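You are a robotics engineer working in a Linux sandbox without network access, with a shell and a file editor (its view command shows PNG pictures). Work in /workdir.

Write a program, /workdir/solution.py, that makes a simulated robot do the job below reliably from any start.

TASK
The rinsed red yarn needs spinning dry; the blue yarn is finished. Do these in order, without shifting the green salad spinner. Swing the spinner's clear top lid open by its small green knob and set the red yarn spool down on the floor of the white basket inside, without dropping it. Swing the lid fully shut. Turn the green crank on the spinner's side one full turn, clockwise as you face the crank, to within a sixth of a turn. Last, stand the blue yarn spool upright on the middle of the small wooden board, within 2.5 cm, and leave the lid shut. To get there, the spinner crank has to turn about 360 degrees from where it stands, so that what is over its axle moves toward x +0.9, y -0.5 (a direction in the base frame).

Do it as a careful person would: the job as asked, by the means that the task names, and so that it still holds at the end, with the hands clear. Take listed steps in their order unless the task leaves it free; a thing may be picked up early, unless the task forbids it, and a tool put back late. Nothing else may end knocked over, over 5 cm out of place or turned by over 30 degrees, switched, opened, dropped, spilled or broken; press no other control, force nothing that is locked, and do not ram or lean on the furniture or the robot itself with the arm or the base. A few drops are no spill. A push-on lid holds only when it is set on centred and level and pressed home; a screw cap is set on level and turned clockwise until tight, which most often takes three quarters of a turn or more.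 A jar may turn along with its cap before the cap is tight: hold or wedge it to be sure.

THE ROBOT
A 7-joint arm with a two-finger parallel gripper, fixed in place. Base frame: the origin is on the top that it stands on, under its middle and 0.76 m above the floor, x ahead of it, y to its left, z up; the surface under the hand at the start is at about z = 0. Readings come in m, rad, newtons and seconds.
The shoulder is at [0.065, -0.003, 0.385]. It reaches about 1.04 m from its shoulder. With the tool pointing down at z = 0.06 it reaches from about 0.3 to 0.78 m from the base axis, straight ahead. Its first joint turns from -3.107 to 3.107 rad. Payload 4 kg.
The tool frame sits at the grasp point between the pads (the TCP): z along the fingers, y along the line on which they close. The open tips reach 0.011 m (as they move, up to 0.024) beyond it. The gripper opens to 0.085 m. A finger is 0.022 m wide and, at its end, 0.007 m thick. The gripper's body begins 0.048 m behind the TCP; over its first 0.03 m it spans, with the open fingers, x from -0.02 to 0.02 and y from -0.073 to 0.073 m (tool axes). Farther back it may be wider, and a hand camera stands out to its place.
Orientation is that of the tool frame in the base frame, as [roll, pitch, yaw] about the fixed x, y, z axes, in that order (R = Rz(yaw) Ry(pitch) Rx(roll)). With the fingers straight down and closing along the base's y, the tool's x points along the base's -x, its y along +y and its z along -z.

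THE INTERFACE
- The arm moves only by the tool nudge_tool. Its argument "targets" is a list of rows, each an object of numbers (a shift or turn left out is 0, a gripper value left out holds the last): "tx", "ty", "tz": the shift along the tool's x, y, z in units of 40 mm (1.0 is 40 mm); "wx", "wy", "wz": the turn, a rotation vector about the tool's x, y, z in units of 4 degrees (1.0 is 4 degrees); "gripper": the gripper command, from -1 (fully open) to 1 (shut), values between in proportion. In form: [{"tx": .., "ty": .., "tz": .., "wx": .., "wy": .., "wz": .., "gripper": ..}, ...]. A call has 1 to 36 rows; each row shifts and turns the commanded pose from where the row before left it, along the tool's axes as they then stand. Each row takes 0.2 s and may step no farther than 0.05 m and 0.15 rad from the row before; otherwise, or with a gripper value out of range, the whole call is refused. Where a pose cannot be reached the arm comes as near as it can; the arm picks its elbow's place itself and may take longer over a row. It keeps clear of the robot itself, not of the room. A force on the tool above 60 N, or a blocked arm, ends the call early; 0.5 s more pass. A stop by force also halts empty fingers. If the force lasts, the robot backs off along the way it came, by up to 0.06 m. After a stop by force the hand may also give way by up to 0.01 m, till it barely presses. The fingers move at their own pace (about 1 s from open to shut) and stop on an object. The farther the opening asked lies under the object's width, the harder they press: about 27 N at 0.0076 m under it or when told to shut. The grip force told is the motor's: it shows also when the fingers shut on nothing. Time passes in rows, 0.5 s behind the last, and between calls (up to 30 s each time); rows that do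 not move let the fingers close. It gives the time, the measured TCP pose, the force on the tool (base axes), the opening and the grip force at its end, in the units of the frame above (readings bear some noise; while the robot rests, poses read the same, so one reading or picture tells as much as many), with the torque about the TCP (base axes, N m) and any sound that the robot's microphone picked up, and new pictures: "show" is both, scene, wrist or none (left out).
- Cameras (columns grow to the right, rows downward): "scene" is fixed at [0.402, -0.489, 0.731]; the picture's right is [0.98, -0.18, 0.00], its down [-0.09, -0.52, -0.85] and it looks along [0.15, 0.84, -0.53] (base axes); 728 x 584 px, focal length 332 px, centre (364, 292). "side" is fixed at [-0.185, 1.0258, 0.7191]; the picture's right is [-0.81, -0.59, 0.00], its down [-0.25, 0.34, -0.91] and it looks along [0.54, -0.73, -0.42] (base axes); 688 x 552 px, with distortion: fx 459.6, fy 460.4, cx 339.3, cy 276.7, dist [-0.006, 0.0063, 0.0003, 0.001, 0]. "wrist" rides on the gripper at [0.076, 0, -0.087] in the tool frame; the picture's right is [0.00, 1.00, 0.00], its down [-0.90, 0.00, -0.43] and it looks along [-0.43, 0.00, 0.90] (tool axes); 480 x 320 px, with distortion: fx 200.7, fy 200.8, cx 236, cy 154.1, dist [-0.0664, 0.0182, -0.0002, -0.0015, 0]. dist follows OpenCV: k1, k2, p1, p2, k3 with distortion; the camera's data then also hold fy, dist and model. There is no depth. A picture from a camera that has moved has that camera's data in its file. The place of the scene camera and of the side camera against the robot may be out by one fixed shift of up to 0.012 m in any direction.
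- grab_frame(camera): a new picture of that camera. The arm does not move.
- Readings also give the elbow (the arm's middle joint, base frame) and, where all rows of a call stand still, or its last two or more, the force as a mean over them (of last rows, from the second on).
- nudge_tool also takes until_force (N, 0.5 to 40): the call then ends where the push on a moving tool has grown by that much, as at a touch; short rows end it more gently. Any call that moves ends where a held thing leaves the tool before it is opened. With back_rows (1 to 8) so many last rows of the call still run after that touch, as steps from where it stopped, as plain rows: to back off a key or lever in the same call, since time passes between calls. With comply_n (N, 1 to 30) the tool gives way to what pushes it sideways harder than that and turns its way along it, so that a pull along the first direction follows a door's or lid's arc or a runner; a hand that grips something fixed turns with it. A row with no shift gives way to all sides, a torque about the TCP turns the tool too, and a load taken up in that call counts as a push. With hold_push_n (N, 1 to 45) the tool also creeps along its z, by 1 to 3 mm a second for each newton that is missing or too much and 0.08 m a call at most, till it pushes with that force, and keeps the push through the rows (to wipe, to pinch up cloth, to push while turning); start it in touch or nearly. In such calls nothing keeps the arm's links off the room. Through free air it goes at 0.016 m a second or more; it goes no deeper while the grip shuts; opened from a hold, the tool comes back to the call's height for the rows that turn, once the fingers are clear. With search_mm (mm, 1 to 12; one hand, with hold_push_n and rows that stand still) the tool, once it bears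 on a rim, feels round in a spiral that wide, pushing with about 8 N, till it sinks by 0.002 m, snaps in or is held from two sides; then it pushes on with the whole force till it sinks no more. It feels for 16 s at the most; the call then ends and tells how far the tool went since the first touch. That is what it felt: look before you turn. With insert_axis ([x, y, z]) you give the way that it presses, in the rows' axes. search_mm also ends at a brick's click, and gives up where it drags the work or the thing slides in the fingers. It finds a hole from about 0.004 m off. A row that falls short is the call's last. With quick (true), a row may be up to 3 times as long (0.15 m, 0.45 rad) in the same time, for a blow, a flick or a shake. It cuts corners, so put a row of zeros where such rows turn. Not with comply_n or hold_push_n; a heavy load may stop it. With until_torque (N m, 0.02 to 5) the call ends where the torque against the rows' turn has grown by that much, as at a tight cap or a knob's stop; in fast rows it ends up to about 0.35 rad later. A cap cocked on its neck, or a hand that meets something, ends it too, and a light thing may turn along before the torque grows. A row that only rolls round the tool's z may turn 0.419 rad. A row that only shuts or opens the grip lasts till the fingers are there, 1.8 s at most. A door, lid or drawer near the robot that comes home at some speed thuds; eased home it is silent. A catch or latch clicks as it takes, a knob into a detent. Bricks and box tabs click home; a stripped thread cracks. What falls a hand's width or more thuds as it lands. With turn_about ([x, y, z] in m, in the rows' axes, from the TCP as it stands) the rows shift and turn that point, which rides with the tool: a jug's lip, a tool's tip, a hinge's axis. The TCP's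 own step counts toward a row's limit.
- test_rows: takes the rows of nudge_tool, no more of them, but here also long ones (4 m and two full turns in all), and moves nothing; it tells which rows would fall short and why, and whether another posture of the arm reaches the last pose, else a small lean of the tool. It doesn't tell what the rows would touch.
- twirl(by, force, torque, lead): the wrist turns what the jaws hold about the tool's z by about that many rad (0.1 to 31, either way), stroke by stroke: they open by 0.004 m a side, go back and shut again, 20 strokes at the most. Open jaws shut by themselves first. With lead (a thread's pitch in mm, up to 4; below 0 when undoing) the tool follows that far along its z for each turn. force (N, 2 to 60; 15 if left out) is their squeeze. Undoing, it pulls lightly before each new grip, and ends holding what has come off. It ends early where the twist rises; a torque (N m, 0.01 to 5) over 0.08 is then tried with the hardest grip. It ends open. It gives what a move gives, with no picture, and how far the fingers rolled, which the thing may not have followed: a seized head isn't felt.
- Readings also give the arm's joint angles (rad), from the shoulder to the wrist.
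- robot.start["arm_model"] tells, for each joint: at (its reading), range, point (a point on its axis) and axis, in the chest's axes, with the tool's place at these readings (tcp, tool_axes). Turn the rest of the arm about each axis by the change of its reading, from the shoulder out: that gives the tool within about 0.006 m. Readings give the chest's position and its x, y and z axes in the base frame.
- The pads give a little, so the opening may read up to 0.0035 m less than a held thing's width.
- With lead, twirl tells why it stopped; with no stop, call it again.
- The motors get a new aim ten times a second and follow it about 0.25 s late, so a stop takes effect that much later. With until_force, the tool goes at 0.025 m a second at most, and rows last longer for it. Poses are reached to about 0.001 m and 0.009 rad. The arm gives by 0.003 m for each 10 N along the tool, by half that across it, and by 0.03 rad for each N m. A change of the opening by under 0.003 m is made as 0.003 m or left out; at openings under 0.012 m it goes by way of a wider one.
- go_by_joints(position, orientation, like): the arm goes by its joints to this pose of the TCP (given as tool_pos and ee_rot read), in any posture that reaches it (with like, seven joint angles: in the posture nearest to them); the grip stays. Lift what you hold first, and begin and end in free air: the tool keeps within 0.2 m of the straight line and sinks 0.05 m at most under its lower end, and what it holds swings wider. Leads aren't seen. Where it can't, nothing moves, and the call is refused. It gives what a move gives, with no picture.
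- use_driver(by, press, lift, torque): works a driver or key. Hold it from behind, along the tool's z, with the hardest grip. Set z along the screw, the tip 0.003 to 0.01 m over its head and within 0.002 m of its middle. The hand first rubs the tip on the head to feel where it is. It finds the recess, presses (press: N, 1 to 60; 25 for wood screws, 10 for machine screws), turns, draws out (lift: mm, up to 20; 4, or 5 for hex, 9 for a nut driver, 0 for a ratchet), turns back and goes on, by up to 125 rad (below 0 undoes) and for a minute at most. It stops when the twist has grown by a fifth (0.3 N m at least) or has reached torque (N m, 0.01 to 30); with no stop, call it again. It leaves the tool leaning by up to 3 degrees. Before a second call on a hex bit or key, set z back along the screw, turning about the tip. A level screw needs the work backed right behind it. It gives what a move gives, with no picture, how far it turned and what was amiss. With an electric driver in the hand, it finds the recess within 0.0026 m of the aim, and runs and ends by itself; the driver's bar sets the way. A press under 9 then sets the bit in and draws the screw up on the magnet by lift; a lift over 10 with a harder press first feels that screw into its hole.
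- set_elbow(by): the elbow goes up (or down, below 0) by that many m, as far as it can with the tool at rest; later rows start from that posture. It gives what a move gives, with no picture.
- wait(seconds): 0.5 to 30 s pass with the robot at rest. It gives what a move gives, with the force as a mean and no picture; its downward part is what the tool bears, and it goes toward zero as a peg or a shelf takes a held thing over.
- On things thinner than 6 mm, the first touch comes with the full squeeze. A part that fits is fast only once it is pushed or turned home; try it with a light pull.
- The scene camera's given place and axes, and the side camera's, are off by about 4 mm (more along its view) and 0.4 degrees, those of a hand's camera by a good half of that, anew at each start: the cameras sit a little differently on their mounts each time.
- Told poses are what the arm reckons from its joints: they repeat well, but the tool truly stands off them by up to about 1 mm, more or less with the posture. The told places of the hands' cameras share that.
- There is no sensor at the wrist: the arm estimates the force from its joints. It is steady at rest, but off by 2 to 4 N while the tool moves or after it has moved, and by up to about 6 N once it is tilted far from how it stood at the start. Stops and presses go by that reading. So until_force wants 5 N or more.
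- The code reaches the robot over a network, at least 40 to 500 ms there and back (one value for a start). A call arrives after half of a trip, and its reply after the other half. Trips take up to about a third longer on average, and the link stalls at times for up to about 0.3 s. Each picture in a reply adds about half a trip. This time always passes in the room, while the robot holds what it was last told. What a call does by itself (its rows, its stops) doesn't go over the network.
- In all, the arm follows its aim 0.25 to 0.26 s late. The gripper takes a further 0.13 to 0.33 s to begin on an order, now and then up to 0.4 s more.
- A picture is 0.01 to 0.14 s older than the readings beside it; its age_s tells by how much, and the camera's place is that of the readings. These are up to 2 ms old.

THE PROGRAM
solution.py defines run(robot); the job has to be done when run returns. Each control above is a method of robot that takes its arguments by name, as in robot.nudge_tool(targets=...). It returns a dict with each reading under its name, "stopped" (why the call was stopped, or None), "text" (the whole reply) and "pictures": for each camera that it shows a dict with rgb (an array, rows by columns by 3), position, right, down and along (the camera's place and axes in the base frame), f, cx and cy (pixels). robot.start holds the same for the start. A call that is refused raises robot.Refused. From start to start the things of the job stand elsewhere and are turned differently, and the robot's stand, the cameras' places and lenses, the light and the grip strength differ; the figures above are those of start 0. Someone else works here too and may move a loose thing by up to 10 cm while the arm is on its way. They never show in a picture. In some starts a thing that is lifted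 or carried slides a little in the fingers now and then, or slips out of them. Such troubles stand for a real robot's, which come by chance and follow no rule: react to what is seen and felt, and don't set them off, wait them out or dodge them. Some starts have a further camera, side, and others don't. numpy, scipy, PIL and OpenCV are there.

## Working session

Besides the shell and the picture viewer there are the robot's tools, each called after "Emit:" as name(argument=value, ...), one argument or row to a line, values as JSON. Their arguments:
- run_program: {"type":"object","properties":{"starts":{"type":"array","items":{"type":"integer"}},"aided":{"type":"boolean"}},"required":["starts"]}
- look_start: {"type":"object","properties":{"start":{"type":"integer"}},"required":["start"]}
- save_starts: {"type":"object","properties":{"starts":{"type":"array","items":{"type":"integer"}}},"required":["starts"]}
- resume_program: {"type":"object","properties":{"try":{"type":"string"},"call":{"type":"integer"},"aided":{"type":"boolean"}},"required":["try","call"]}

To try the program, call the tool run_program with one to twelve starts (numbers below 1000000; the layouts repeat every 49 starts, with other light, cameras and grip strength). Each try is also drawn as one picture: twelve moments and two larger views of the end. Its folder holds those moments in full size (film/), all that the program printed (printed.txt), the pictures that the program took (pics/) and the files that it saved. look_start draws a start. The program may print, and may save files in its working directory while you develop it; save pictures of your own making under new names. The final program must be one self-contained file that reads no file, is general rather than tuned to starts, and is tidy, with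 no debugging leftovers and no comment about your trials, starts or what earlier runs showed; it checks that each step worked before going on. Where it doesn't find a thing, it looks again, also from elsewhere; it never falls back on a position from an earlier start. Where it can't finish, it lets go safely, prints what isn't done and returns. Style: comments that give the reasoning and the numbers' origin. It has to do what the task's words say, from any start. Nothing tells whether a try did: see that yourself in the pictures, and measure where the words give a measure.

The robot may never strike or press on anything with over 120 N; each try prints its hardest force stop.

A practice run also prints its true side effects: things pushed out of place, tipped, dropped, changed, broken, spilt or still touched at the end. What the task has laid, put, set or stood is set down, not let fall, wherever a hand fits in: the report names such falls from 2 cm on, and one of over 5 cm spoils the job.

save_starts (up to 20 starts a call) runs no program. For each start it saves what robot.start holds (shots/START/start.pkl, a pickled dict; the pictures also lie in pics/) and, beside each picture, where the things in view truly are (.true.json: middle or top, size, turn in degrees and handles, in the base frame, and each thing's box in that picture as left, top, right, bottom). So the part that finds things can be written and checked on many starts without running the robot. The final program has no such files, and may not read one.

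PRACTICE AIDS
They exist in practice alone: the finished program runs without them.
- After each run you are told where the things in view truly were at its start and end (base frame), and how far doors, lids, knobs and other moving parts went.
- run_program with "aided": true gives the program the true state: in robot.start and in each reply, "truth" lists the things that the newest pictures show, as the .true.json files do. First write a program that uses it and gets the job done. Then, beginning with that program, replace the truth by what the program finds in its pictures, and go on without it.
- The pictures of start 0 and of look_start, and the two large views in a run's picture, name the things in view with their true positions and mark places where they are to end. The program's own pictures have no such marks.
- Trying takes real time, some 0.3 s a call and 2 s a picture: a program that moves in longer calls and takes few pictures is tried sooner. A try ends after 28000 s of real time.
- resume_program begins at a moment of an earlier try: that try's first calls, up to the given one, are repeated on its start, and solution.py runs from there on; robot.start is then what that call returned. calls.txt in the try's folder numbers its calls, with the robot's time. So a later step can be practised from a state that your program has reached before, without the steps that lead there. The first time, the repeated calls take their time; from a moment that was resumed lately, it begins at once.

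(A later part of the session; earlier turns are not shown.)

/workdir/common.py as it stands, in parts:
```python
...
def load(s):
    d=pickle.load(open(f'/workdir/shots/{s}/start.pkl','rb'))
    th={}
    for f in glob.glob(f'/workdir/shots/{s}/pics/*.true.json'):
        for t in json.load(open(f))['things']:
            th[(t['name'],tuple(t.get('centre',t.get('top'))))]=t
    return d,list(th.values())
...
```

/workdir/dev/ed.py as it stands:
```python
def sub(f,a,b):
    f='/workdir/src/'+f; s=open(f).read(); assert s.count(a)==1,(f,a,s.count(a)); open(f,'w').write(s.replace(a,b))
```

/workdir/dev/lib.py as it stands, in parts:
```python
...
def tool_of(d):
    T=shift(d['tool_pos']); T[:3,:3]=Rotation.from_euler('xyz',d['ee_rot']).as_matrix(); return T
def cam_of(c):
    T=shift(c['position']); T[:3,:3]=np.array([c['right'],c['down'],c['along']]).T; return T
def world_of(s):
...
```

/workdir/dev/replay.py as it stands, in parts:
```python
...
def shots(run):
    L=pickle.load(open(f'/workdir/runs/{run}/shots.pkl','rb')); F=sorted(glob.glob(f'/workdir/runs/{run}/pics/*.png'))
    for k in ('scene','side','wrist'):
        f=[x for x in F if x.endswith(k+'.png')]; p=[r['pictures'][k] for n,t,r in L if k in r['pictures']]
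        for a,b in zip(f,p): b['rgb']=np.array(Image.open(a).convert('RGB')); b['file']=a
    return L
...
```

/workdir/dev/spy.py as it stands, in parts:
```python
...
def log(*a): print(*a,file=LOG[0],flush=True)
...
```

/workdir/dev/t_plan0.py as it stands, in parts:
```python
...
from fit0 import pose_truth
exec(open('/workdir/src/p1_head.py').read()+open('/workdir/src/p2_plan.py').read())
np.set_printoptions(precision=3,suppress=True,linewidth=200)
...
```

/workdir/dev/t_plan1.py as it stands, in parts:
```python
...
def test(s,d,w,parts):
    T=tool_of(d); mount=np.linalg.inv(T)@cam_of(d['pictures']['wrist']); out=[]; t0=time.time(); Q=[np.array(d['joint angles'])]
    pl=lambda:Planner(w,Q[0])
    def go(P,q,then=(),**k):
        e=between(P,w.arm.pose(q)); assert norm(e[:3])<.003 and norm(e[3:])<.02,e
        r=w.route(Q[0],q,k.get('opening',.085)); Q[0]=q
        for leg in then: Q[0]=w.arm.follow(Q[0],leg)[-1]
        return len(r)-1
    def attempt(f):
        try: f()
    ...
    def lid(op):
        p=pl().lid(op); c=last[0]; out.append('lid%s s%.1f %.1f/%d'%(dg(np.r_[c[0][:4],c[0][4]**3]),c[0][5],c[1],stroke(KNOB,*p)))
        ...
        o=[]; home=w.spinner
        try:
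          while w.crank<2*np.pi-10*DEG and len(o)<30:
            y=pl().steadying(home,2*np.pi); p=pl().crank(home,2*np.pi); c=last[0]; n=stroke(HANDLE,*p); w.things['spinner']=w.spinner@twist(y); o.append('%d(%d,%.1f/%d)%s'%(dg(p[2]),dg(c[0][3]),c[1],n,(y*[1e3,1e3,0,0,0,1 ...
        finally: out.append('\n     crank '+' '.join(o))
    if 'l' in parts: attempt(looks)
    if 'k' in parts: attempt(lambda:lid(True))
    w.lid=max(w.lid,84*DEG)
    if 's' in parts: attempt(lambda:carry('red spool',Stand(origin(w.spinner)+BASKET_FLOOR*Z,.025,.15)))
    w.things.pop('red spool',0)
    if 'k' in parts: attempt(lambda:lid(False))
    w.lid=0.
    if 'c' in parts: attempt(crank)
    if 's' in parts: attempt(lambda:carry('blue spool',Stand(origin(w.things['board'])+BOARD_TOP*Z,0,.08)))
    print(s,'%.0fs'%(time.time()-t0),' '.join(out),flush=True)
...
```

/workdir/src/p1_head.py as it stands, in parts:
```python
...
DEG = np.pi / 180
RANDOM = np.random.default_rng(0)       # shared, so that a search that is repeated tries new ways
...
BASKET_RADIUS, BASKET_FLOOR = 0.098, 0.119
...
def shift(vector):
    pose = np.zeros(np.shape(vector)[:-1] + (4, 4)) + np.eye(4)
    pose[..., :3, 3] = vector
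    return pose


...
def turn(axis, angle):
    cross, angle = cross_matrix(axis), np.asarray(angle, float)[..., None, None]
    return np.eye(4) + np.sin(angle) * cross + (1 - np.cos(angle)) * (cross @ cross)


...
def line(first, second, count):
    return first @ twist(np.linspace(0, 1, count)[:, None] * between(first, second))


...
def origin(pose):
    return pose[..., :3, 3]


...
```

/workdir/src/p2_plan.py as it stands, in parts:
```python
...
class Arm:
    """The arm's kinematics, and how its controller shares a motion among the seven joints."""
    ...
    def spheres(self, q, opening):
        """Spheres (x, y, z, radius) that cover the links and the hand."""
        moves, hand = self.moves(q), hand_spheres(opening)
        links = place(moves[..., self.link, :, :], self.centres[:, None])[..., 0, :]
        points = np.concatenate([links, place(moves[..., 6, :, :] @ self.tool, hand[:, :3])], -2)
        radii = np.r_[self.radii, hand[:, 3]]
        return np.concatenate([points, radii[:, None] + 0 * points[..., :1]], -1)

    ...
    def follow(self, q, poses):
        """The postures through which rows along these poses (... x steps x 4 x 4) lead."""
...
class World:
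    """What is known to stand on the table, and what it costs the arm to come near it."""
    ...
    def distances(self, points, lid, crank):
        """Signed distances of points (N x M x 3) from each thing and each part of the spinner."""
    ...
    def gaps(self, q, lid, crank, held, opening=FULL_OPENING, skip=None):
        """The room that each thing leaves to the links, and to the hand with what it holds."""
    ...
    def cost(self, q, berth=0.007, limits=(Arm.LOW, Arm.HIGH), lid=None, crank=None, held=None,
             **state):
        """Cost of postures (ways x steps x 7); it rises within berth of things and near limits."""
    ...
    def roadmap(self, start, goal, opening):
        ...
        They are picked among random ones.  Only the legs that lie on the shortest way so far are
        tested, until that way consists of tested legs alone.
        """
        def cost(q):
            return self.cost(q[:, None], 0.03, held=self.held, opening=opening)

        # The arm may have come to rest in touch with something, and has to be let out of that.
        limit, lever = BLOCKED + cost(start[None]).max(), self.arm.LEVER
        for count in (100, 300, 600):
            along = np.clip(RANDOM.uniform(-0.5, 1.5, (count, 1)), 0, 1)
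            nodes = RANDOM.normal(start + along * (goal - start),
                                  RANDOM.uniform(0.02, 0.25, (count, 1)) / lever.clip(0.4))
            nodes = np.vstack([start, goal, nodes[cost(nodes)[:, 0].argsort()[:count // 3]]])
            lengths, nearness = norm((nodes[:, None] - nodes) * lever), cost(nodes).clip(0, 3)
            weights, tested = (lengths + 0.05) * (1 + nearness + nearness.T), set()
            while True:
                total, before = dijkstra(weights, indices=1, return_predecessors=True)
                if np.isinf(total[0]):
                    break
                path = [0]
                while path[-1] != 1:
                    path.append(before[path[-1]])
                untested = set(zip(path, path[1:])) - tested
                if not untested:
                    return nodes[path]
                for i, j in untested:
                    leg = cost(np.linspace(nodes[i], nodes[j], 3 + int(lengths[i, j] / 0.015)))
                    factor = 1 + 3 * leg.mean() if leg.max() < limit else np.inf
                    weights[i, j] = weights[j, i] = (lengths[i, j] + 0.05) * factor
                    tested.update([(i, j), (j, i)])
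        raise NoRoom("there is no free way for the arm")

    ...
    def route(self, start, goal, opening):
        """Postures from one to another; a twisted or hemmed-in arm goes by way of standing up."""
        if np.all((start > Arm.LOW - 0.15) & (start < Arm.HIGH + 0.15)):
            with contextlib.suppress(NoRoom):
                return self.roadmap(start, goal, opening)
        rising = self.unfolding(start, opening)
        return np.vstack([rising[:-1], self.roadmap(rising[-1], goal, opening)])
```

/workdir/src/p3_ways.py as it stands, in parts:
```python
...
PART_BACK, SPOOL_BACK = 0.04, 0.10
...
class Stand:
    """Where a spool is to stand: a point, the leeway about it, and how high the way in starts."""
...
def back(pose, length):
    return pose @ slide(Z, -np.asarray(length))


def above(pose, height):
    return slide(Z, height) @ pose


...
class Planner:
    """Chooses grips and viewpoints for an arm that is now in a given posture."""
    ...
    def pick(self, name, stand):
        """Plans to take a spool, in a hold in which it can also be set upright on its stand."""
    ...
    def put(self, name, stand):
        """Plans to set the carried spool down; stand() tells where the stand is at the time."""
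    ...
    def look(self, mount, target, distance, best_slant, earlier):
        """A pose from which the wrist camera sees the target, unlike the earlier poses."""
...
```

```bash
cd /workdir/dev && cat > t_tight.py <<'E'
# smallest gaps of links and hand along the routes and legs with the lid open
from t_plan1 import *
def run1(s,d,w):
    T=tool_of(d); mount=np.linalg.inv(T)@cam_of(d['pictures']['wrist']); Q=[np.array(d['joint angles'])]; out=[]; t0=time.time()
    pl=lambda:Planner(w,Q[0])
    def gap(q,op):
        n=len(q); held=None if w.held is None else np.broadcast_to(w.held,(n,4,4))
        links,hand=w.gaps(q,np.full(n,w.lid),np.full(n,w.crank),held,op); return 1000*links.min()
    def go(tag,q,op,then=()):
        c=last[0][1]; r=w.route(Q[0],q,op); way=np.vstack([np.linspace(a,b,40) for a,b in zip(r,r[1:])]); g=gap(way,op); ge=gap(q[None],op); Q[0]=q
        for leg in then: qq=w.arm.follow(Q[0],leg); Q[0]=qq[-1]; ge=min(ge,gap(qq,op))
        out.append((tag,c,g,ge,q[2]))
    p=pl().lid(True); st=np.array(p.way()[1:]); Q[0]=w.arm.follow(p.q,np.vstack([st,back(st[-1:],PART_BACK)]))[-1]; w.lid=p.outcome
    name='red spool'; stand=Stand(origin(w.spinner)+BASKET_FLOOR*Z,.025,.15)
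    P,q=pl().look(mount,origin(w.things[name]),.3,40*DEG,[]); go('look',q,.05)
    q,way,held=pl().pick(name,stand); P=way()[1]; go('pick',q,.085,[line(way()[0],P,5),above(P[None],.08)]); del w.things[name]
    w.held=held; q,way,_=pl().put(name,lambda:stand); top,hov,P=way(); go('put',q,.06,[line(top,hov,5),P[None],back(P[None],.1)]); w.held=None
    p=pl().lid(False); go('shut',p.q,.05)
    print(s,'%.0fs'%(time.time()-t0),' | '.join('%s c%.1f route %3.0f end %3.0f q3 %4.1f'%o for o in out),flush=True)
for s in map(int,sys.argv[1:]):
    try: run1(s,*world_of(s))
    except Setback as e: print(s,'!!!!',e)
E
(python t_tight.py $(seq 0 23) > /tmp/a.txt 2>&1 & python t_tight.py $(seq 24 47) 39 39 39 39 > /tmp/b.txt 2>&1; wait); cat /tmp/a.txt /tmp/b.txt
```

```text
0 5s look c0.7 route  89 end  91 q3 -0.0 | pick c0.5 route  89 end  89 q3  0.0 | put c0.2 route  89 end  91 q3  0.2 | shut c3.4 route  90 end 112 q3 -0.2
1 5s look c0.3 route 104 end 104 q3 -0.2 | pick c0.7 route  93 end  78 q3 -0.4 | put c0.3 route  82 end  59 q3 -0.1 | shut c1.5 route  89 end 107 q3 -0.4
2 5s look c0.3 route 111 end 111 q3 -0.2 | pick c0.7 route  95 end  94 q3  0.0 | put c0.3 route  89 end  58 q3 -0.2 | shut c2.7 route  89 end 109 q3 -0.3
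3 7s look c2.0 route  16 end  55 q3  0.1 | pick c1.6 route  51 end  40 q3  1.0 | put c0.7 route  40 end  47 q3  0.1 | shut c2.9 route  69 end  76 q3 -0.4
4 4s look c0.7 route 109 end 109 q3 -0.4 | pick c2.9 route  69 end  32 q3 -1.5 | put c0.8 route  36 end  87 q3 -0.1 | shut c1.9 route  89 end 121 q3 -0.2
5 5s look c0.4 route 107 end 107 q3 -0.3 | pick c1.1 route  92 end  55 q3 -0.5 | put c0.4 route  67 end  89 q3 -0.1 | shut c1.7 route  89 end 112 q3 -0.6
6 5s look c2.4 route  30 end  30 q3 -0.0 | pick c2.6 route  30 end  30 q3 -0.1 | put c1.3 route  30 end  30 q3 -0.0 | shut c3.6 route  30 end  30 q3  0.2
7 5s look c0.5 route  53 end  99 q3 -0.0 | pick c0.4 route  94 end  93 q3 -0.1 | put c0.2 route  89 end  89 q3 -0.1 | shut c2.7 route  53 end  54 q3 -0.7
8 4s look c2.1 route  30 end  30 q3 -0.0 | pick c3.3 route  30 end  30 q3  0.6 | put c1.5 route  30 end  30 q3  0.1 | shut c3.6 route  30 end  30 q3 -0.2
9 12s look c0.6 route  88 end  99 q3  0.0 | pick c0.5 route  92 end  88 q3  0.1 | put c0.3 route  90 end  90 q3 -0.1 | shut c3.7 route  81 end  91 q3  0.2
10 5s look c0.5 route  89 end 115 q3  0.1 | pick c0.4 route 104 end 104 q3  0.1 | put c0.3 route  98 end  95 q3 -0.1 | shut c2.6 route  89 end  90 q3  0.6
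11 5s look c0.5 route  84 end  96 q3  0.1 | pick c0.9 route  90 end  57 q3  0.5 | put c0.4 route  72 end  92 q3  0.1 | shut c3.1 route  47 end  84 q3  0.8
12 5s look c0.7 route  37 end 102 q3  0.0 | pick c0.5 route  93 end  93 q3  0.2 | put c0.3 route  89 end  82 q3 -0.1 | shut c2.8 route  82 end  90 q3 -0.3
13 5s look c0.3 route 116 end 119 q3 -0.2 | pick c1.1 route  82 end  61 q3 -0.0 | put c0.4 route  62 end  51 q3  0.1 | shut c1.8 route  89 end 116 q3 -0.2
14 4s look c0.3 route 101 end 111 q3 -0.1 | pick c0.8 route 100 end  99 q3 -0.2 | put c0.4 route  89 end  81 q3 -0.0 | shut c2.1 route  89 end 100 q3 -0.1
15 5s look c1.5 route  80 end  80 q3 -0.3 | pick c0.6 route  63 end  52 q3  0.2 | put c0.3 route  61 end  75 q3  0.2 | shut c2.0 route  86 end  87 q3 -0.4
16 5s look c0.9 route 102 end 106 q3 -0.6 | pick c3.2 route  76 end  29 q3  1.4 | put c0.8 route  39 end  89 q3  0.2 | shut c2.1 route  89 end 116 q3 -0.2
17 8s look c0.8 route  43 end 113 q3  0.1 | pick c0.5 route 106 end 106 q3  0.0 | put c0.3 route  96 end  96 q3 -0.1 | shut c2.6 route  33 end  33 q3  0.7
18 5s look c0.7 route  48 end 107 q3 -0.1 | pick c0.5 route  96 end  74 q3 -0.2 | put c0.2 route  89 end  94 q3 -0.1 | shut c2.2 route  49 end  49 q3  0.2
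19 5s look c0.4 route  89 end  96 q3  0.0 | pick c0.6 route  90 end  90 q3 -0.1 | put c0.3 route  89 end  90 q3  0.1 | shut c2.5 route  89 end  91 q3  1.0
20 5s look c0.7 route  14 end 108 q3 -0.1 | pick c0.5 route  84 end  64 q3 -0.3 | put c0.3 route  75 end  95 q3 -0.1 | shut c2.7 route  35 end  35 q3  0.4
21 5s look c0.7 route  57 end 104 q3 -0.1 | pick c0.9 route  96 end  91 q3 -0.1 | put c0.4 route  91 end  95 q3 -0.1 | shut c1.6 route  63 end  63 q3  0.2
22 5s look c0.6 route  57 end  95 q3 -0.0 | pick c0.8 route  88 end  57 q3  0.5 | put c0.4 route  74 end  90 q3  0.2 | shut c2.8 route  49 end  49 q3 -0.8
23 8s look c2.4 route  40 end  45 q3  0.2 | pick c2.5 route  32 end  34 q3 -1.5 | put c0.8 route  34 end  41 q3 -0.3 | shut c2.3 route  29 end  35 q3 -0.6
24 5s look c0.4 route 108 end 108 q3 -0.3 | pick c1.2 route  87 end  65 q3 -0.5 | put c0.4 route  65 end  89 q3 -0.1 | shut c1.5 route  89 end 110 q3 -0.4
25 5s look c0.4 route  98 end  98 q3 -0.3 | pick c1.2 route  89 end  90 q3  0.6 | put c0.5 route  75 end  57 q3  0.2 | shut c1.8 route  84 end  91 q3 -0.0
26 5s look c0.3 route 109 end 109 q3 -0.2 | pick c0.6 route  95 end  81 q3  0.1 | put c0.3 route  89 end  82 q3 -0.1 | shut c1.5 route  89 end 106 q3 -0.3
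27 6s look c1.3 route  25 end  92 q3 -0.5 | pick c2.1 route  61 end  31 q3 -1.2 | put c0.6 route  41 end  82 q3 -0.2 | shut c3.6 route  35 end  92 q3  0.3
28 5s look c0.4 route  92 end  96 q3  0.2 | pick c0.6 route  91 end  83 q3  0.3 | put c0.3 route  40 end  90 q3  0.2 | shut c3.1 route  89 end  92 q3  1.2
29 5s look c0.8 route  89 end  96 q3 -0.2 | pick c0.5 route  79 end  77 q3 -0.3 | put c0.2 route  68 end  68 q3  0.1 | shut c3.6 route  85 end  92 q3 -0.4
30 5s look c0.8 route  60 end  94 q3 -0.1 | pick c0.9 route  77 end  49 q3  0.8 | put c0.4 route  66 end  73 q3  0.2 | shut c3.0 route  50 end  50 q3 -1.0
31 11s look c0.8 route  89 end  95 q3 -0.7 | pick c0.6 route  78 end  78 q3 -0.2 | put c0.3 route  56 end  56 q3 -0.1 | shut c5.6 route  73 end  91 q3 -1.1
32 13s look c1.9 route  59 end  60 q3 -0.9 | pick c4.5 route  60 end  32 q3 -1.5 | put c2.1 route  32 end  48 q3 -0.4 | shut c1.9 route  59 end  67 q3 -0.6
33 5s look c1.3 route  29 end  76 q3  0.0 | pick c1.1 route  64 end  50 q3 -0.7 | put c0.5 route  50 end  50 q3 -0.4 | shut c3.4 route  27 end  75 q3  0.1
34 6s look c0.8 route  46 end 101 q3 -0.1 | pick c0.6 route  94 end  80 q3 -0.3 | put c0.3 route  94 end  94 q3 -0.1 | shut c2.1 route  46 end  46 q3  0.8
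35 5s look c0.8 route  95 end 112 q3 -0.5 | pick c1.3 route  78 end  46 q3 -1.1 | put c0.5 route  59 end  75 q3 -0.2 | shut c2.7 route  93 end 107 q3 -0.4
36 6s look c1.3 route  24 end  78 q3  0.1 | pick c1.0 route  66 end  48 q3 -0.6 | put c0.5 route  51 end  51 q3 -0.5 | shut c3.5 route  25 end  85 q3  0.3
37 4s look c0.4 route  92 end  95 q3 -0.1 | pick c0.9 route  89 end  89 q3 -0.1 | put c0.5 route  89 end  67 q3  0.1 | shut c1.8 route  89 end  90 q3 -0.2
38 19s look c0.6 route  89 end 101 q3 -0.0 | pick c3.6 route  82 end  42 q3  0.2 | put c2.0 route  42 end  96 q3 -0.1 | shut c7.8 route  89 end  89 q3 -0.1
39 31s look c3.5 route  28 end  39 q3 -0.7 | pick c6.0 route  11 end  15 q3  1.5 | put c1.1 route   9 end  38 q3 -0.3 | shut c3.7 route  25 end  58 q3  0.2
40 6s look c2.3 route  30 end  30 q3 -0.4 | pick c3.8 route  30 end  30 q3 -0.7 | put c2.0 route  30 end  30 q3 -0.6 | shut c3.3 route  12 end  30 q3 -0.7
41 6s look c1.7 route  67 end  67 q3  0.3 | pick c2.1 route  53 end  34 q3  1.2 | put c0.8 route  41 end  71 q3  0.2 | shut c2.1 route  77 end  86 q3 -0.4
42 5s look c0.3 route 117 end 118 q3 -0.1 | pick c0.7 route  98 end  89 q3 -0.2 | put c0.3 route  89 end  70 q3 -0.2 | shut c2.3 route  89 end 121 q3 -0.2
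43 5s look c0.6 route  48 end 103 q3  0.1 | pick c0.5 route  98 end  98 q3 -0.2 | put c0.3 route  63 end  63 q3 -0.2 | shut c3.5 route  37 end  37 q3 -1.0
44 30s look c2.4 route  30 end  30 q3 -0.1 | pick c2.6 route  30 end  30 q3  0.1 | put c1.4 route  30 end  30 q3 -0.1 | shut c9.7 route  30 end  30 q3 -0.4
45 16s look c2.2 route  30 end  30 q3  0.0 | pick c4.8 route  30 end  30 q3 -0.1 | put c2.6 route  30 end  30 q3 -0.1 | shut c4.6 route  30 end  30 q3 -0.5
46 4s look c0.4 route  89 end  89 q3 -0.1 | pick c1.1 route  89 end  93 q3  0.2 | put c0.5 route  50 end  67 q3 -0.1 | shut c2.1 route  72 end  89 q3 -0.6
47 5s look c0.3 route 116 end 116 q3 -0.3 | pick c0.8 route  94 end  94 q3 -0.0 | put c0.3 route  89 end  53 q3 -0.2 | shut c2.6 route  89 end 107 q3 -0.2
39 25s look c3.5 route  27 end  40 q3 -0.7 | pick c6.0 route  10 end  14 q3  1.5 | put c1.1 route  11 end  38 q3 -0.3 | shut c3.7 route  25 end  57 q3  0.2
39 16s look c3.5 route  28 end  37 q3 -0.6 | pick c5.9 route   3 end  15 q3  1.4 | put c1.1 route  10 end  38 q3 -0.3 | shut c3.8 route  26 end  55 q3  0.1
39 17s look c3.4 route  28 end  39 q3 -0.7 | pick c5.7 route   1 end  15 q3  1.5 | put c1.0 route  13 end  38 q3 -0.3 | shut c3.7 route  25 end  59 q3  0.3
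39 16s look c3.4 route  24 end  38 q3 -0.6 | pick c5.9 route  12 end  15 q3  1.4 | put c1.1 route   1 end  37 q3 -0.3 | shut c3.9 route  25 end  55 q3  0.2
```

```bash
cd /workdir/dev && cat ed.py && PYTHONPATH=. python - <<'E'
from ed import sub
sub('p2_plan.py',"""                    factor = 1 + 3 * leg.mean() if leg.max() < limit else np.inf
""","""                    # Squared, a short but tight pass outweighs a long way round.
                    factor = 1 + 3 * np.mean(leg ** 2) if leg.max() < limit else np.inf
""")
E
(python t_tight.py 3 12 17 20 27 33 36 40 23 0 1 > /tmp/a.txt 2>&1 & python t_tight.py 39 39 39 39 39 > /tmp/b.txt 2>&1; wait); cat /tmp/a.txt /tmp/b.txt
```

```text
def sub(f,a,b):
    f='/workdir/src/'+f; s=open(f).read(); assert s.count(a)==1,(f,a,s.count(a)); open(f,'w').write(s.replace(a,b))
3 9s look c2.4 route  50 end  56 q3  0.2 | pick c1.5 route  52 end  41 q3  1.0 | put c0.7 route  49 end  47 q3  0.1 | shut c2.9 route  64 end  77 q3 -0.5
12 6s look c0.7 route  41 end 102 q3  0.0 | pick c0.5 route  95 end  95 q3 -0.1 | put c0.3 route  85 end  81 q3 -0.1 | shut c2.8 route  89 end  90 q3 -0.2
17 14s look c0.8 route  39 end 114 q3  0.1 | pick c0.5 route 106 end 106 q3 -0.1 | put c0.3 route  97 end  97 q3 -0.2 | shut c2.7 route  34 end  34 q3  0.7
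20 6s look c0.7 route  22 end 109 q3 -0.2 | pick c0.5 route  86 end  65 q3 -0.3 | put c0.3 route  76 end  95 q3 -0.1 | shut c2.6 route  16 end  30 q3 -0.8
27 6s look c1.3 route  24 end  93 q3 -0.6 | pick c2.0 route  64 end  36 q3 -1.2 | put c0.7 route  44 end  81 q3 -0.2 | shut c3.5 route  28 end  42 q3 -0.2
33 6s look c1.4 route  33 end  76 q3  0.0 | pick c1.0 route  64 end  45 q3 -0.6 | put c0.5 route  50 end  50 q3 -0.4 | shut c3.5 route  25 end  88 q3  0.2
36 9s look c1.3 route  36 end  77 q3  0.0 | pick c0.9 route  61 end  49 q3 -0.7 | put c0.5 route  49 end  49 q3 -0.5 | shut c3.6 route  23 end  89 q3  0.2
40 6s look c2.2 route  30 end  30 q3 -0.4 | pick c3.5 route  30 end  30 q3 -0.4 | put c2.0 route  30 end  30 q3 -0.7 | shut c3.3 route  30 end  30 q3 -0.7
23 9s look c2.4 route  45 end  45 q3  0.2 | pick c2.1 route  32 end  32 q3 -1.1 | put c0.7 route  31 end  42 q3 -0.2 | shut c2.3 route  29 end  36 q3 -0.7
0 4s look c0.7 route  89 end  91 q3 -0.0 | pick c0.5 route  90 end  90 q3  0.2 | put c0.2 route  89 end  91 q3  0.1 | shut c3.4 route  91 end 113 q3 -0.2
1 5s look c0.3 route 105 end 105 q3 -0.2 | pick c0.8 route  92 end  81 q3 -0.3 | put c0.3 route  73 end  73 q3 -0.2 | shut c1.5 route  63 end 107 q3 -0.4
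39 18s look c3.4 route  26 end  39 q3 -0.7 | pick c6.0 route   8 end  14 q3  1.5 | put c1.1 route   2 end  38 q3 -0.3 | shut c3.8 route  25 end  57 q3  0.2
39 18s look c3.5 route  28 end  39 q3 -0.7 | pick c6.0 route   3 end  15 q3  1.4 | put c1.1 route   9 end  39 q3 -0.3 | shut c3.8 route  25 end  52 q3  0.2
39 18s look c3.5 route  28 end  41 q3 -0.7 | pick c6.0 route   2 end  14 q3  1.5 | put c1.1 route  12 end  38 q3 -0.3 | shut c3.7 route  26 end  57 q3  0.3
39 74s look c3.4 route  27 end  39 q3 -0.6 | pick c6.1 route   9 end  15 q3  1.5 | put c1.1 route  10 end  38 q3 -0.3 | shut c3.7 route  29 end  59 q3  0.2
39 42s look c3.4 route  27 end  41 q3 -0.6 | pick c5.7 route  12 end  15 q3  1.4 | put c1.0 route   6 end  38 q3 -0.3 | shut c3.6 route  28 end  58 q3  0.1
```

```bash
cd /workdir/dev && cat > t_39.py <<'E'
from replay import *
import re
run='033_start11750'; L=shots(run); d=L[0][2]; w=World(Arm(d))
w.things['spinner']=shift([0.3067,0.1512,-0.0007])@turn(Z,93.3*DEG); w.lid=91.8*DEG
Q={}
for l in open(f'/workdir/runs/{run}/log.txt'):
    m=re.match(r'(\d+) .* q (\[.*?\]) elb',l)
    if m: Q[int(m[1])]=np.array(eval(m[2]))
ks=[k for k in sorted(Q) if 48<=k<=81]
for a,b in zip(ks,ks[1:]):
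    q=np.linspace(Q[a],Q[b],20); sp=w.arm.spheres(q,.085); D=w.distances(sp[...,:3],np.full(20,w.lid),np.zeros(20))
    o=[]
    for k in ('lid','knob','bowl','hinge'):
        g=D[k]-sp[...,3]; i=np.unravel_index(g.argmin(),g.shape); o.append('%s %4.0f (t %.1f, sphere %d)'%(k,1000*g.min(),i[0]/19,i[1]))
    print(a,b,*o)
print([ (n,t) for n,t,r in L if 55<n<75 and 'scene' in r['pictures']],[r['pictures']['scene']['file'] for n,t,r in L if 55<n<75 and 'scene' in r['pictures']])
E
python t_39.py; ls ../runs/033_start11750/film
```

```text
48 49 lid    9 (t 0.0, sphere 36) knob   29 (t 0.0, sphere 19) bowl  153 (t 0.0, sphere 0) hinge  141 (t 0.0, sphere 0)
49 53 lid   12 (t 0.3, sphere 20) knob   47 (t 0.1, sphere 19) bowl  152 (t 1.0, sphere 0) hinge  139 (t 1.0, sphere 0)
53 54 lid   55 (t 0.0, sphere 0) knob   92 (t 0.0, sphere 0) bowl  152 (t 0.0, sphere 0) hinge  139 (t 0.0, sphere 0)
54 55 lid   56 (t 0.0, sphere 0) knob   93 (t 0.0, sphere 0) bowl  125 (t 1.0, sphere 19) hinge  140 (t 0.0, sphere 0)
55 56 lid   40 (t 1.0, sphere 4) knob   90 (t 1.0, sphere 4) bowl   43 (t 0.8, sphere 20) hinge  141 (t 0.0, sphere 0)
56 60 lid   40 (t 0.0, sphere 4) knob   90 (t 0.0, sphere 4) bowl   44 (t 0.0, sphere 30) hinge  143 (t 1.0, sphere 0)
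60 61 lid   40 (t 0.0, sphere 4) knob   90 (t 0.0, sphere 4) bowl   45 (t 0.0, sphere 30) hinge  142 (t 1.0, sphere 0)
61 62 lid   37 (t 1.0, sphere 3) knob   85 (t 1.0, sphere 4) bowl  102 (t 0.0, sphere 20) hinge  142 (t 0.0, sphere 0)
62 63 lid   19 (t 1.0, sphere 3) knob   60 (t 1.0, sphere 4) bowl  153 (t 0.0, sphere 30) hinge  148 (t 0.0, sphere 0)
63 64 lid    9 (t 1.0, sphere 3) knob   33 (t 1.0, sphere 4) bowl  146 (t 1.0, sphere 1) hinge  146 (t 1.0, sphere 1)
64 65 lid    9 (t 0.0, sphere 3) knob   26 (t 0.9, sphere 4) bowl  139 (t 1.0, sphere 1) hinge  138 (t 1.0, sphere 1)
65 66 lid   11 (t 0.2, sphere 2) knob    4 (t 0.9, sphere 4) bowl  137 (t 1.0, sphere 1) hinge  135 (t 1.0, sphere 1)
66 67 lid   12 (t 0.0, sphere 2) knob    4 (t 0.0, sphere 4) bowl  136 (t 1.0, sphere 1) hinge  128 (t 1.0, sphere 2)
67 71 lid   14 (t 1.0, sphere 2) knob   11 (t 1.0, sphere 4) bowl  136 (t 0.0, sphere 1) hinge  128 (t 0.0, sphere 2)
71 75 lid   14 (t 1.0, sphere 2) knob   11 (t 0.5, sphere 4) bowl  136 (t 0.0, sphere 1) hinge  132 (t 1.0, sphere 2)
75 76 lid   14 (t 0.0, sphere 2) knob   12 (t 0.0, sphere 4) bowl  136 (t 1.0, sphere 1) hinge  132 (t 0.0, sphere 2)
76 77 lid   14 (t 0.0, sphere 2) knob   12 (t 0.1, sphere 4) bowl  136 (t 1.0, sphere 1) hinge  132 (t 0.0, sphere 2)
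77 78 lid   10 (t 1.0, sphere 2) knob    3 (t 0.5, sphere 4) bowl  136 (t 0.0, sphere 1) hinge  134 (t 0.0, sphere 1)
78 79 lid    7 (t 0.5, sphere 3) knob   12 (t 0.0, sphere 4) bowl  140 (t 0.0, sphere 1) hinge  139 (t 0.0, sphere 1)
79 80 lid   12 (t 0.0, sphere 3) knob   46 (t 0.0, sphere 4) bowl  138 (t 1.0, sphere 19) hinge  148 (t 1.0, sphere 0)
80 81 lid   36 (t 0.0, sphere 3) knob   84 (t 0.0, sphere 4) bowl   87 (t 1.0, sphere 36) hinge  138 (t 1.0, sphere 35)
[(57, 'load_red/fetch/inspect/close_by/see'), (68, 'load_red/fetch/pick/approach/see'), (72, 'load_red/fetch/pick/approach/see')] ['/workdir/runs/033_start11750/pics/071_scene.png', '/workdir/runs/033_start11750/pics/084_scene.png', '/workdir/runs/033_start11750/pics/088_scene.png']
00_0s.png
01_34s.png
02_69s.png
03_91s.png
04_122s.png
05_165s.png
06_213s.png
07_268s.png
08_338s.png
09_363s.png
10_391s.png
11_415s.png
```

```bash
cd /workdir/dev && PYTHONPATH=. python - <<'E'
from ed import sub
sub('p2_plan.py',"""        for count in (100, 300, 600):
            along = np.clip(RANDOM.uniform(-0.5, 1.5, (count, 1)), 0, 1)
            nodes = RANDOM.normal(start + along * (goal - start),
                                  RANDOM.uniform(0.02, 0.25, (count, 1)) / lever.clip(0.4))
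            nodes = np.vstack([start, goal, nodes[cost(nodes)[:, 0].argsort()[:count // 3]]])
""","""        for count in (40, 100, 200):
            # Each node is the roomiest of a cluster, so that tight spots get their share of nodes.
            clusters = (RANDOM.normal(start + along * (goal - start),
                                      RANDOM.uniform(0.02, 0.25) / lever.clip(0.4), (20, 7))
                        for along in np.linspace(-0.5, 1.5, count).clip(0, 1))
            nodes = np.array([start, goal, *(q[cost(q).argmin()] for q in clusters)])
""")
E
(python t_tight.py 3 12 17 20 27 33 36 40 23 0 1 > /tmp/a.txt 2>&1 & python t_tight.py 39 39 39 39 39 > /tmp/b.txt 2>&1; wait); cat /tmp/a.txt /tmp/b.txt
```

```text
3 11s look c2.4 route  42 end  56 q3  0.2 | pick c1.5 route  51 end  39 q3  0.9 | put c0.7 route  43 end  47 q3  0.0 | shut c2.9 route  69 end  76 q3 -0.5
12 5s look c0.7 route  37 end 101 q3  0.0 | pick c0.5 route  95 end  95 q3 -0.1 | put c0.3 route  90 end  90 q3 -0.1 | shut c2.9 route  86 end  90 q3 -0.4
17 5s look c0.8 route  34 end 113 q3  0.1 | pick c0.5 route 106 end 106 q3  0.0 | put c0.4 route  96 end  96 q3 -0.1 | shut c2.6 route  35 end  35 q3  0.8
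20 6s look c0.7 route  18 end 109 q3 -0.1 | pick c0.5 route  76 end  55 q3 -0.2 | put c0.3 route  67 end  95 q3 -0.1 | shut c2.7 route  29 end  33 q3 -0.7
27 6s look c1.3 route  29 end  94 q3 -0.6 | pick c2.5 route  55 end  27 q3 -1.2 | put c0.6 route  37 end  84 q3 -0.2 | shut c3.7 route  70 end  70 q3 -0.5
33 7s look c1.4 route  31 end  76 q3 -0.0 | pick c1.0 route  60 end  46 q3 -0.7 | put c0.5 route  49 end  49 q3 -0.4 | shut c3.5 route  33 end  90 q3  0.3
36 8s look c1.3 route  35 end  78 q3  0.0 | pick c1.0 route  67 end  50 q3 -0.6 | put c0.5 route  50 end  50 q3 -0.5 | shut c3.6 route  68 end  87 q3  0.4
40 8s look c2.3 route  30 end  30 q3 -0.3 | pick c3.5 route  30 end  30 q3 -0.6 | put c2.0 route  30 end  30 q3 -0.7 | shut c3.3 route  30 end  30 q3 -0.7
23 13s look c2.5 route  29 end  43 q3  0.1 | pick c2.4 route  32 end  34 q3 -1.4 | put c0.8 route  32 end  41 q3 -0.2 | shut c2.3 route  29 end  36 q3 -0.7
0 5s look c0.7 route  89 end  91 q3 -0.0 | pick c0.5 route  90 end  89 q3  0.2 | put c0.3 route  89 end  90 q3  0.2 | shut c3.4 route  90 end 112 q3 -0.2
1 6s look c0.3 route 104 end 104 q3 -0.1 | pick c0.7 route  91 end  71 q3 -0.3 | put c0.3 route  84 end  61 q3 -0.1 | shut c1.4 route  89 end 106 q3 -0.4
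39 21s look c3.4 route  27 end  39 q3 -0.7 | pick c6.1 route   8 end  14 q3  1.5 | put c1.1 route   7 end  37 q3 -0.3 | shut c3.7 route  38 end  58 q3  0.2
39 20s look c3.5 route  28 end  40 q3 -0.7 | pick c6.0 route  10 end  14 q3  1.5 | put c1.1 route  10 end  38 q3 -0.3 | shut c3.7 route  25 end  54 q3  0.3
39 21s look c3.5 route  26 end  40 q3 -0.7 | pick c6.0 route  12 end  15 q3  1.4 | put c1.1 route  11 end  37 q3 -0.3 | shut c3.7 route  29 end  58 q3  0.2
39 23s look c3.5 route  27 end  38 q3 -0.6 | pick c5.9 route   2 end  15 q3  1.3 | put c1.1 route  10 end  38 q3 -0.3 | shut c3.9 route  26 end  55 q3  0.4
39 23s look c3.5 route  27 end  40 q3 -0.7 | pick c6.0 route   2 end  14 q3  1.5 | put c1.1 route  12 end  38 q3 -0.3 | shut c3.7 route  34 end  57 q3  0.1
```

```bash
cd /workdir/dev && cat > t_39b.py <<'E'
from t_plan1 import *
d,w=world_of(39); w.lid=91.8*DEG
a=np.array([0.26,0.38,-0.616,2.065,-0.342,0.466,-0.998]); b=np.array([1.602,1.274,1.403,1.269,-1.267,1.698,-0.162])
for i in range(int(sys.argv[1])):
    t0=time.time(); r=w.route(a,b,.085); t=time.time()-t0
    way=np.vstack([np.linspace(x,y,20) for x,y in zip(r,r[1:])]); n=len(way)
    links,hand=w.gaps(way,np.full(n,w.lid),np.zeros(n),None,.085)
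    print('%.1fs'%t,len(r),(1000*links.min(1).reshape(-1,20).min(1)).round(0),'end %.0f'%(1000*links[-1].min()), w.cost(way[:,None],.03).reshape(-1,20).max(1).round(1))
print(r)
E
python t_39b.py 6
```

```text
2.2s 4 [39. 11. 15.] end 15 [2.3 7.  7.8]
2.3s 5 [39. 17. 12. 15.] end 15 [2.3 5.1 8.3 8.3]
2.4s 5 [39. 12. 11. 14.] end 15 [2.6 5.6 8.1 8.1]
2.3s 4 [24. 11. 11.] end 15 [3.3 7.4 8.6]
2.2s 4 [39. 12. 15.] end 15 [2.3 6.8 8.2]
2.2s 5 [39. 46. 12. 15.] end 15 [2.3 2.  7.1 7.9]
[[ 0.26   0.38  -0.616  2.065 -0.342  0.466 -0.998]
 [ 0.233  0.328 -0.531  1.956 -0.21   0.524 -0.954]
 [ 0.075  0.148  0.058  1.838  0.261  1.598 -1.67 ]
 [ 1.704  0.65   1.471  1.485 -1.243  1.721 -0.465]
 [ 1.602  1.274  1.403  1.269 -1.267  1.698 -0.162]]
```

```bash
cd /workdir/dev && cat > t_39c.py <<'E'
from t_plan1 import *
import pickle,os
d,w=world_of(39); w.lid=91.8*DEG
T=tool_of(d); mount=np.linalg.inv(T)@cam_of(d['pictures']['wrist'])
if not os.path.exists('/tmp/c39.pkl'):
    C=[]; stand=Stand(origin(w.spinner)+BASKET_FLOOR*Z,.025,.15)
    for i in range(8):
        P,a=Planner(w,np.array([0.171,-1.051,0.002,2.115,-0.354,1.473,-0.316])).look(mount,origin(w.things['red spool']),.3,40*DEG,[])
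        C.append((a,Planner(w,a).pick('red spool',stand).q))
    pickle.dump(C,open('/tmp/c39.pkl','wb'))
for a,b in pickle.load(open('/tmp/c39.pkl','rb'))*2:
    t0=time.time(); r=w.route(a,b,.085); t=time.time()-t0
    way=np.vstack([np.linspace(x,y,20) for x,y in zip(r,r[1:])]); n=len(way)
    links,hand=w.gaps(way,np.full(n,w.lid),np.zeros(n),None,.085)
    print('%.1fs'%t,b.round(1),len(r),(1000*links.min(1).reshape(-1,20).min(1)).round(0),'end %.0f'%(1000*links[-1].min()), w.cost(way[:,None],.03).reshape(-1,20).max(1).round(1))
E
python t_39c.py
```

```text
2.2s [ 1.6  1.3  1.4  1.2 -1.2  1.7  0.2] 4 [43. 12. 15.] end 15 [2.2 6.3 8.1]
2.1s [ 1.6  1.3  1.4  1.2 -1.3  1.8  0.1] 5 [40. 42. 12.  8.] end 15 [2.1 1.9 6.2 9.6]
2.0s [ 1.6  1.3  1.3  0.9 -1.1  1.8 -2.5] 5 [40. 36.  9. 15.] end 15 [2.2 2.7 8.7 7.9]
2.2s [ 1.6  1.3  1.4  1.1 -1.2  1.7  0.3] 5 [39. 20.  8. 13.] end 15 [2.2 4.8 9.6 8.5]
2.1s [ 1.6  1.3  1.4  1.2 -1.3  1.7 -0. ] 5 [37. 10.  3. 15.] end 15 [ 2.4  6.9 12.4  7.6]
2.1s [ 1.6  1.3  1.4  1.2 -1.2  1.7  0.1] 5 [38. 10.  5. 15.] end 15 [ 2.3  6.9 10.8  7.6]
2.2s [ 1.6  1.3  1.5  1.1 -1.3  1.8  0.2] 5 [39. 35. 11. 14.] end 15 [2.3 4.  7.5 8.2]
2.0s [ 1.6  1.3  1.5  1.2 -1.3  1.8 -0. ] 5 [37. 26. 11. 15.] end 15 [2.3 3.5 8.2 7.8]
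2.1s [ 1.6  1.3  1.4  1.2 -1.2  1.7  0.2] 4 [43. 12. 14.] end 15 [2.1 6.5 8.2]
2.0s [ 1.6  1.3  1.4  1.2 -1.3  1.8  0.1] 5 [40. 12. 11. 15.] end 15 [2.1 6.5 8.8 8.1]
2.2s [ 1.6  1.3  1.3  0.9 -1.1  1.8 -2.5] 4 [40. 12. 15.] end 15 [2.3 9.4 9.4]
2.2s [ 1.6  1.3  1.4  1.1 -1.2  1.7  0.3] 6 [39. 47. 14. 12. 15.] end 15 [2.2 2.3 5.5 8.7 8.7]
2.1s [ 1.6  1.3  1.4  1.2 -1.3  1.7 -0. ] 5 [37. 39. 12. 15.] end 15 [2.4 2.1 7.2 7.9]
2.1s [ 1.6  1.3  1.4  1.2 -1.2  1.7  0.1] 6 [38. 43. 13.  8. 15.] end 15 [2.3 1.9 6.1 9.4 7.4]
1.9s [ 1.6  1.3  1.5  1.1 -1.3  1.8  0.2] 5 [30. 16. 12. 15.] end 15 [2.7 5.7 8.1 7.9]
1.9s [ 1.6  1.3  1.5  1.2 -1.3  1.8 -0. ] 5 [37. 26. 11. 10.] end 15 [2.3 3.  6.8 8.9]
```

```bash
cd /workdir/dev && PYTHONPATH=. python - <<'E'
from ed import sub
sub('p2_plan.py',"""                    # Squared, a short but tight pass outweighs a long way round.
                    factor = 1 + 3 * np.mean(leg ** 2) if leg.max() < limit else np.inf
""","""                    # The worst spot counts steeply: one tight pass outweighs a long way round.
                    factor = 1 + 3 * leg.mean() + (leg.max() / 2) ** 4
                    weights[i, j] = weights[j, i] = ((lengths[i, j] + 0.05) * factor
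                                                     if leg.max() < limit else np.inf)
""")
sub('p2_plan.py',"""                    weights[i, j] = weights[j, i] = (lengths[i, j] + 0.05) * factor
""","")
E
python t_39c.py
```

```text
2.3s [ 1.6  1.3  1.4  1.2 -1.2  1.7  0.2] 6 [43. 23. 10. 11. 15.] end 15 [2.  3.2 6.6 7.4 7.8]
2.3s [ 1.6  1.3  1.4  1.2 -1.3  1.8  0.1] 6 [28. 14. 10.  7. 15.] end 15 [2.7 4.8 6.  8.6 8.6]
2.3s [ 1.6  1.3  1.3  0.9 -1.1  1.8 -2.5] 6 [40. 26. 12. 11. 15.] end 15 [2.2 3.3 5.9 8.  8. ]
2.3s [ 1.6  1.3  1.4  1.1 -1.2  1.7  0.3] 6 [39. 34. 11. 12. 12.] end 15 [2.2 3.3 6.8 7.4 8.4]
2.2s [ 1.6  1.3  1.4  1.2 -1.3  1.7 -0. ] 5 [37. 23.  6. 15.] end 15 [ 2.4  3.8 10.3  8. ]
2.1s [ 1.6  1.3  1.4  1.2 -1.2  1.7  0.1] 5 [32. 13. 11. 15.] end 15 [3.  5.9 7.7 8. ]
2.2s [ 1.6  1.3  1.5  1.1 -1.3  1.8  0.2] 5 [39. 42.  9. 15.] end 15 [2.3 2.1 7.8 7.9]
2.1s [ 1.6  1.3  1.5  1.2 -1.3  1.8 -0. ] 5 [32. 18. 12. 15.] end 15 [2.8 4.4 6.3 7.9]
2.2s [ 1.6  1.3  1.4  1.2 -1.2  1.7  0.2] 6 [43. 23. 13. 12. 15.] end 15 [2.  3.3 5.7 6.9 7.8]
15.5s [ 1.6  1.3  1.4  1.2 -1.3  1.8  0.1] 5 [36. 19. 12. 15.] end 15 [2.9 5.2 7.  8.1]
2.2s [ 1.6  1.3  1.3  0.9 -1.1  1.8 -2.5] 5 [32. 10.  4. 15.] end 15 [ 2.5  6.4 11.6  7.4]
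2.2s [ 1.6  1.3  1.4  1.1 -1.2  1.7  0.3] 5 [29. 15. 11. 15.] end 15 [3.  4.9 7.1 7.8]
15.5s [ 1.6  1.3  1.4  1.2 -1.3  1.7 -0. ] 5 [27. 14. 13. 15.] end 15 [2.9 5.6 7.2 8.1]
2.1s [ 1.6  1.3  1.4  1.2 -1.2  1.7  0.1] 5 [25. 17. 12. 15.] end 15 [3.1 4.4 6.5 8. ]
2.2s [ 1.6  1.3  1.5  1.1 -1.3  1.8  0.2] 6 [39. 27. 12. 11. 15.] end 15 [2.3 3.2 6.7 8.7 7.7]
2.1s [ 1.6  1.3  1.5  1.2 -1.3  1.8 -0. ] 6 [35. 28. 12.  4. 15.] end 15 [ 2.4  3.1  6.3 11.3  7.7]
```

```bash
cd /workdir/dev && cp ../src/p2_plan.py /tmp/p2_steep.py && cp ../old/v9/p2_plan.py ../src/p2_plan.py && python t_39c.py | cut -c1-110
```

```text
1.7s [ 1.6  1.3  1.4  1.2 -1.2  1.7  0.2] 4 [ 5.  5. 15.] end 15 [8.9 8.9 8.3]
10.1s [ 1.6  1.3  1.4  1.2 -1.3  1.8  0.1] 5 [40. 20.  2. 15.] end 15 [ 2.1  4.3 13.9  8.4]
1.3s [ 1.6  1.3  1.3  0.9 -1.1  1.8 -2.5] 4 [40.  6. 15.] end 15 [2.2 9.1 7.8]
0.9s [ 1.6  1.3  1.4  1.1 -1.2  1.7  0.3] 4 [39. 11. 15.] end 15 [2.2 7.  7.8]
12.5s [ 1.6  1.3  1.4  1.2 -1.3  1.7 -0. ] 5 [37. 12. 12. 15.] end 15 [2.4 7.1 9.3 9.3]
1.2s [ 1.6  1.3  1.4  1.2 -1.2  1.7  0.1] 4 [ 7.  4. 15.] end 15 [ 8.  11.4  7.4]
1.5s [ 1.6  1.3  1.5  1.1 -1.3  1.8  0.2] 4 [39.  8. 15.] end 15 [2.3 7.2 8.1]
1.4s [ 1.6  1.3  1.5  1.2 -1.3  1.8 -0. ] 5 [37. 42. 11. 15.] end 15 [2.4 2.7 7.2 8. ]
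13.1s [ 1.6  1.3  1.4  1.2 -1.2  1.7  0.2] 4 [26.  8. 11.] end 15 [3.3 9.4 8.7]
1.2s [ 1.6  1.3  1.4  1.2 -1.3  1.8  0.1] 4 [26.  9. 15.] end 15 [4.  8.6 7.8]
12.3s [ 1.6  1.3  1.3  0.9 -1.1  1.8 -2.5] 5 [36.  7.  2. 15.] end 15 [ 2.5  8.9 13.5  7.5]
8.6s [ 1.6  1.3  1.4  1.1 -1.2  1.7  0.3] 4 [38.  9. 11.] end 15 [2.2 7.  8.8]
1.4s [ 1.6  1.3  1.4  1.2 -1.3  1.7 -0. ] 5 [35. 12.  2. 15.] end 15 [ 2.4  6.1 13.5  7.8]
11.0s [ 1.6  1.3  1.4  1.2 -1.2  1.7  0.1] 4 [38.  7. 10.] end 15 [2.3 8.3 8.9]
1.2s [ 1.6  1.3  1.5  1.1 -1.3  1.8  0.2] 4 [27.  4.  4.] end 15 [ 3.8 12.  12. ]
1.1s [ 1.6  1.3  1.5  1.2 -1.3  1.8 -0. ] 4 [24.  3. 15.] end 15 [ 3.6 12.   7.8]
```

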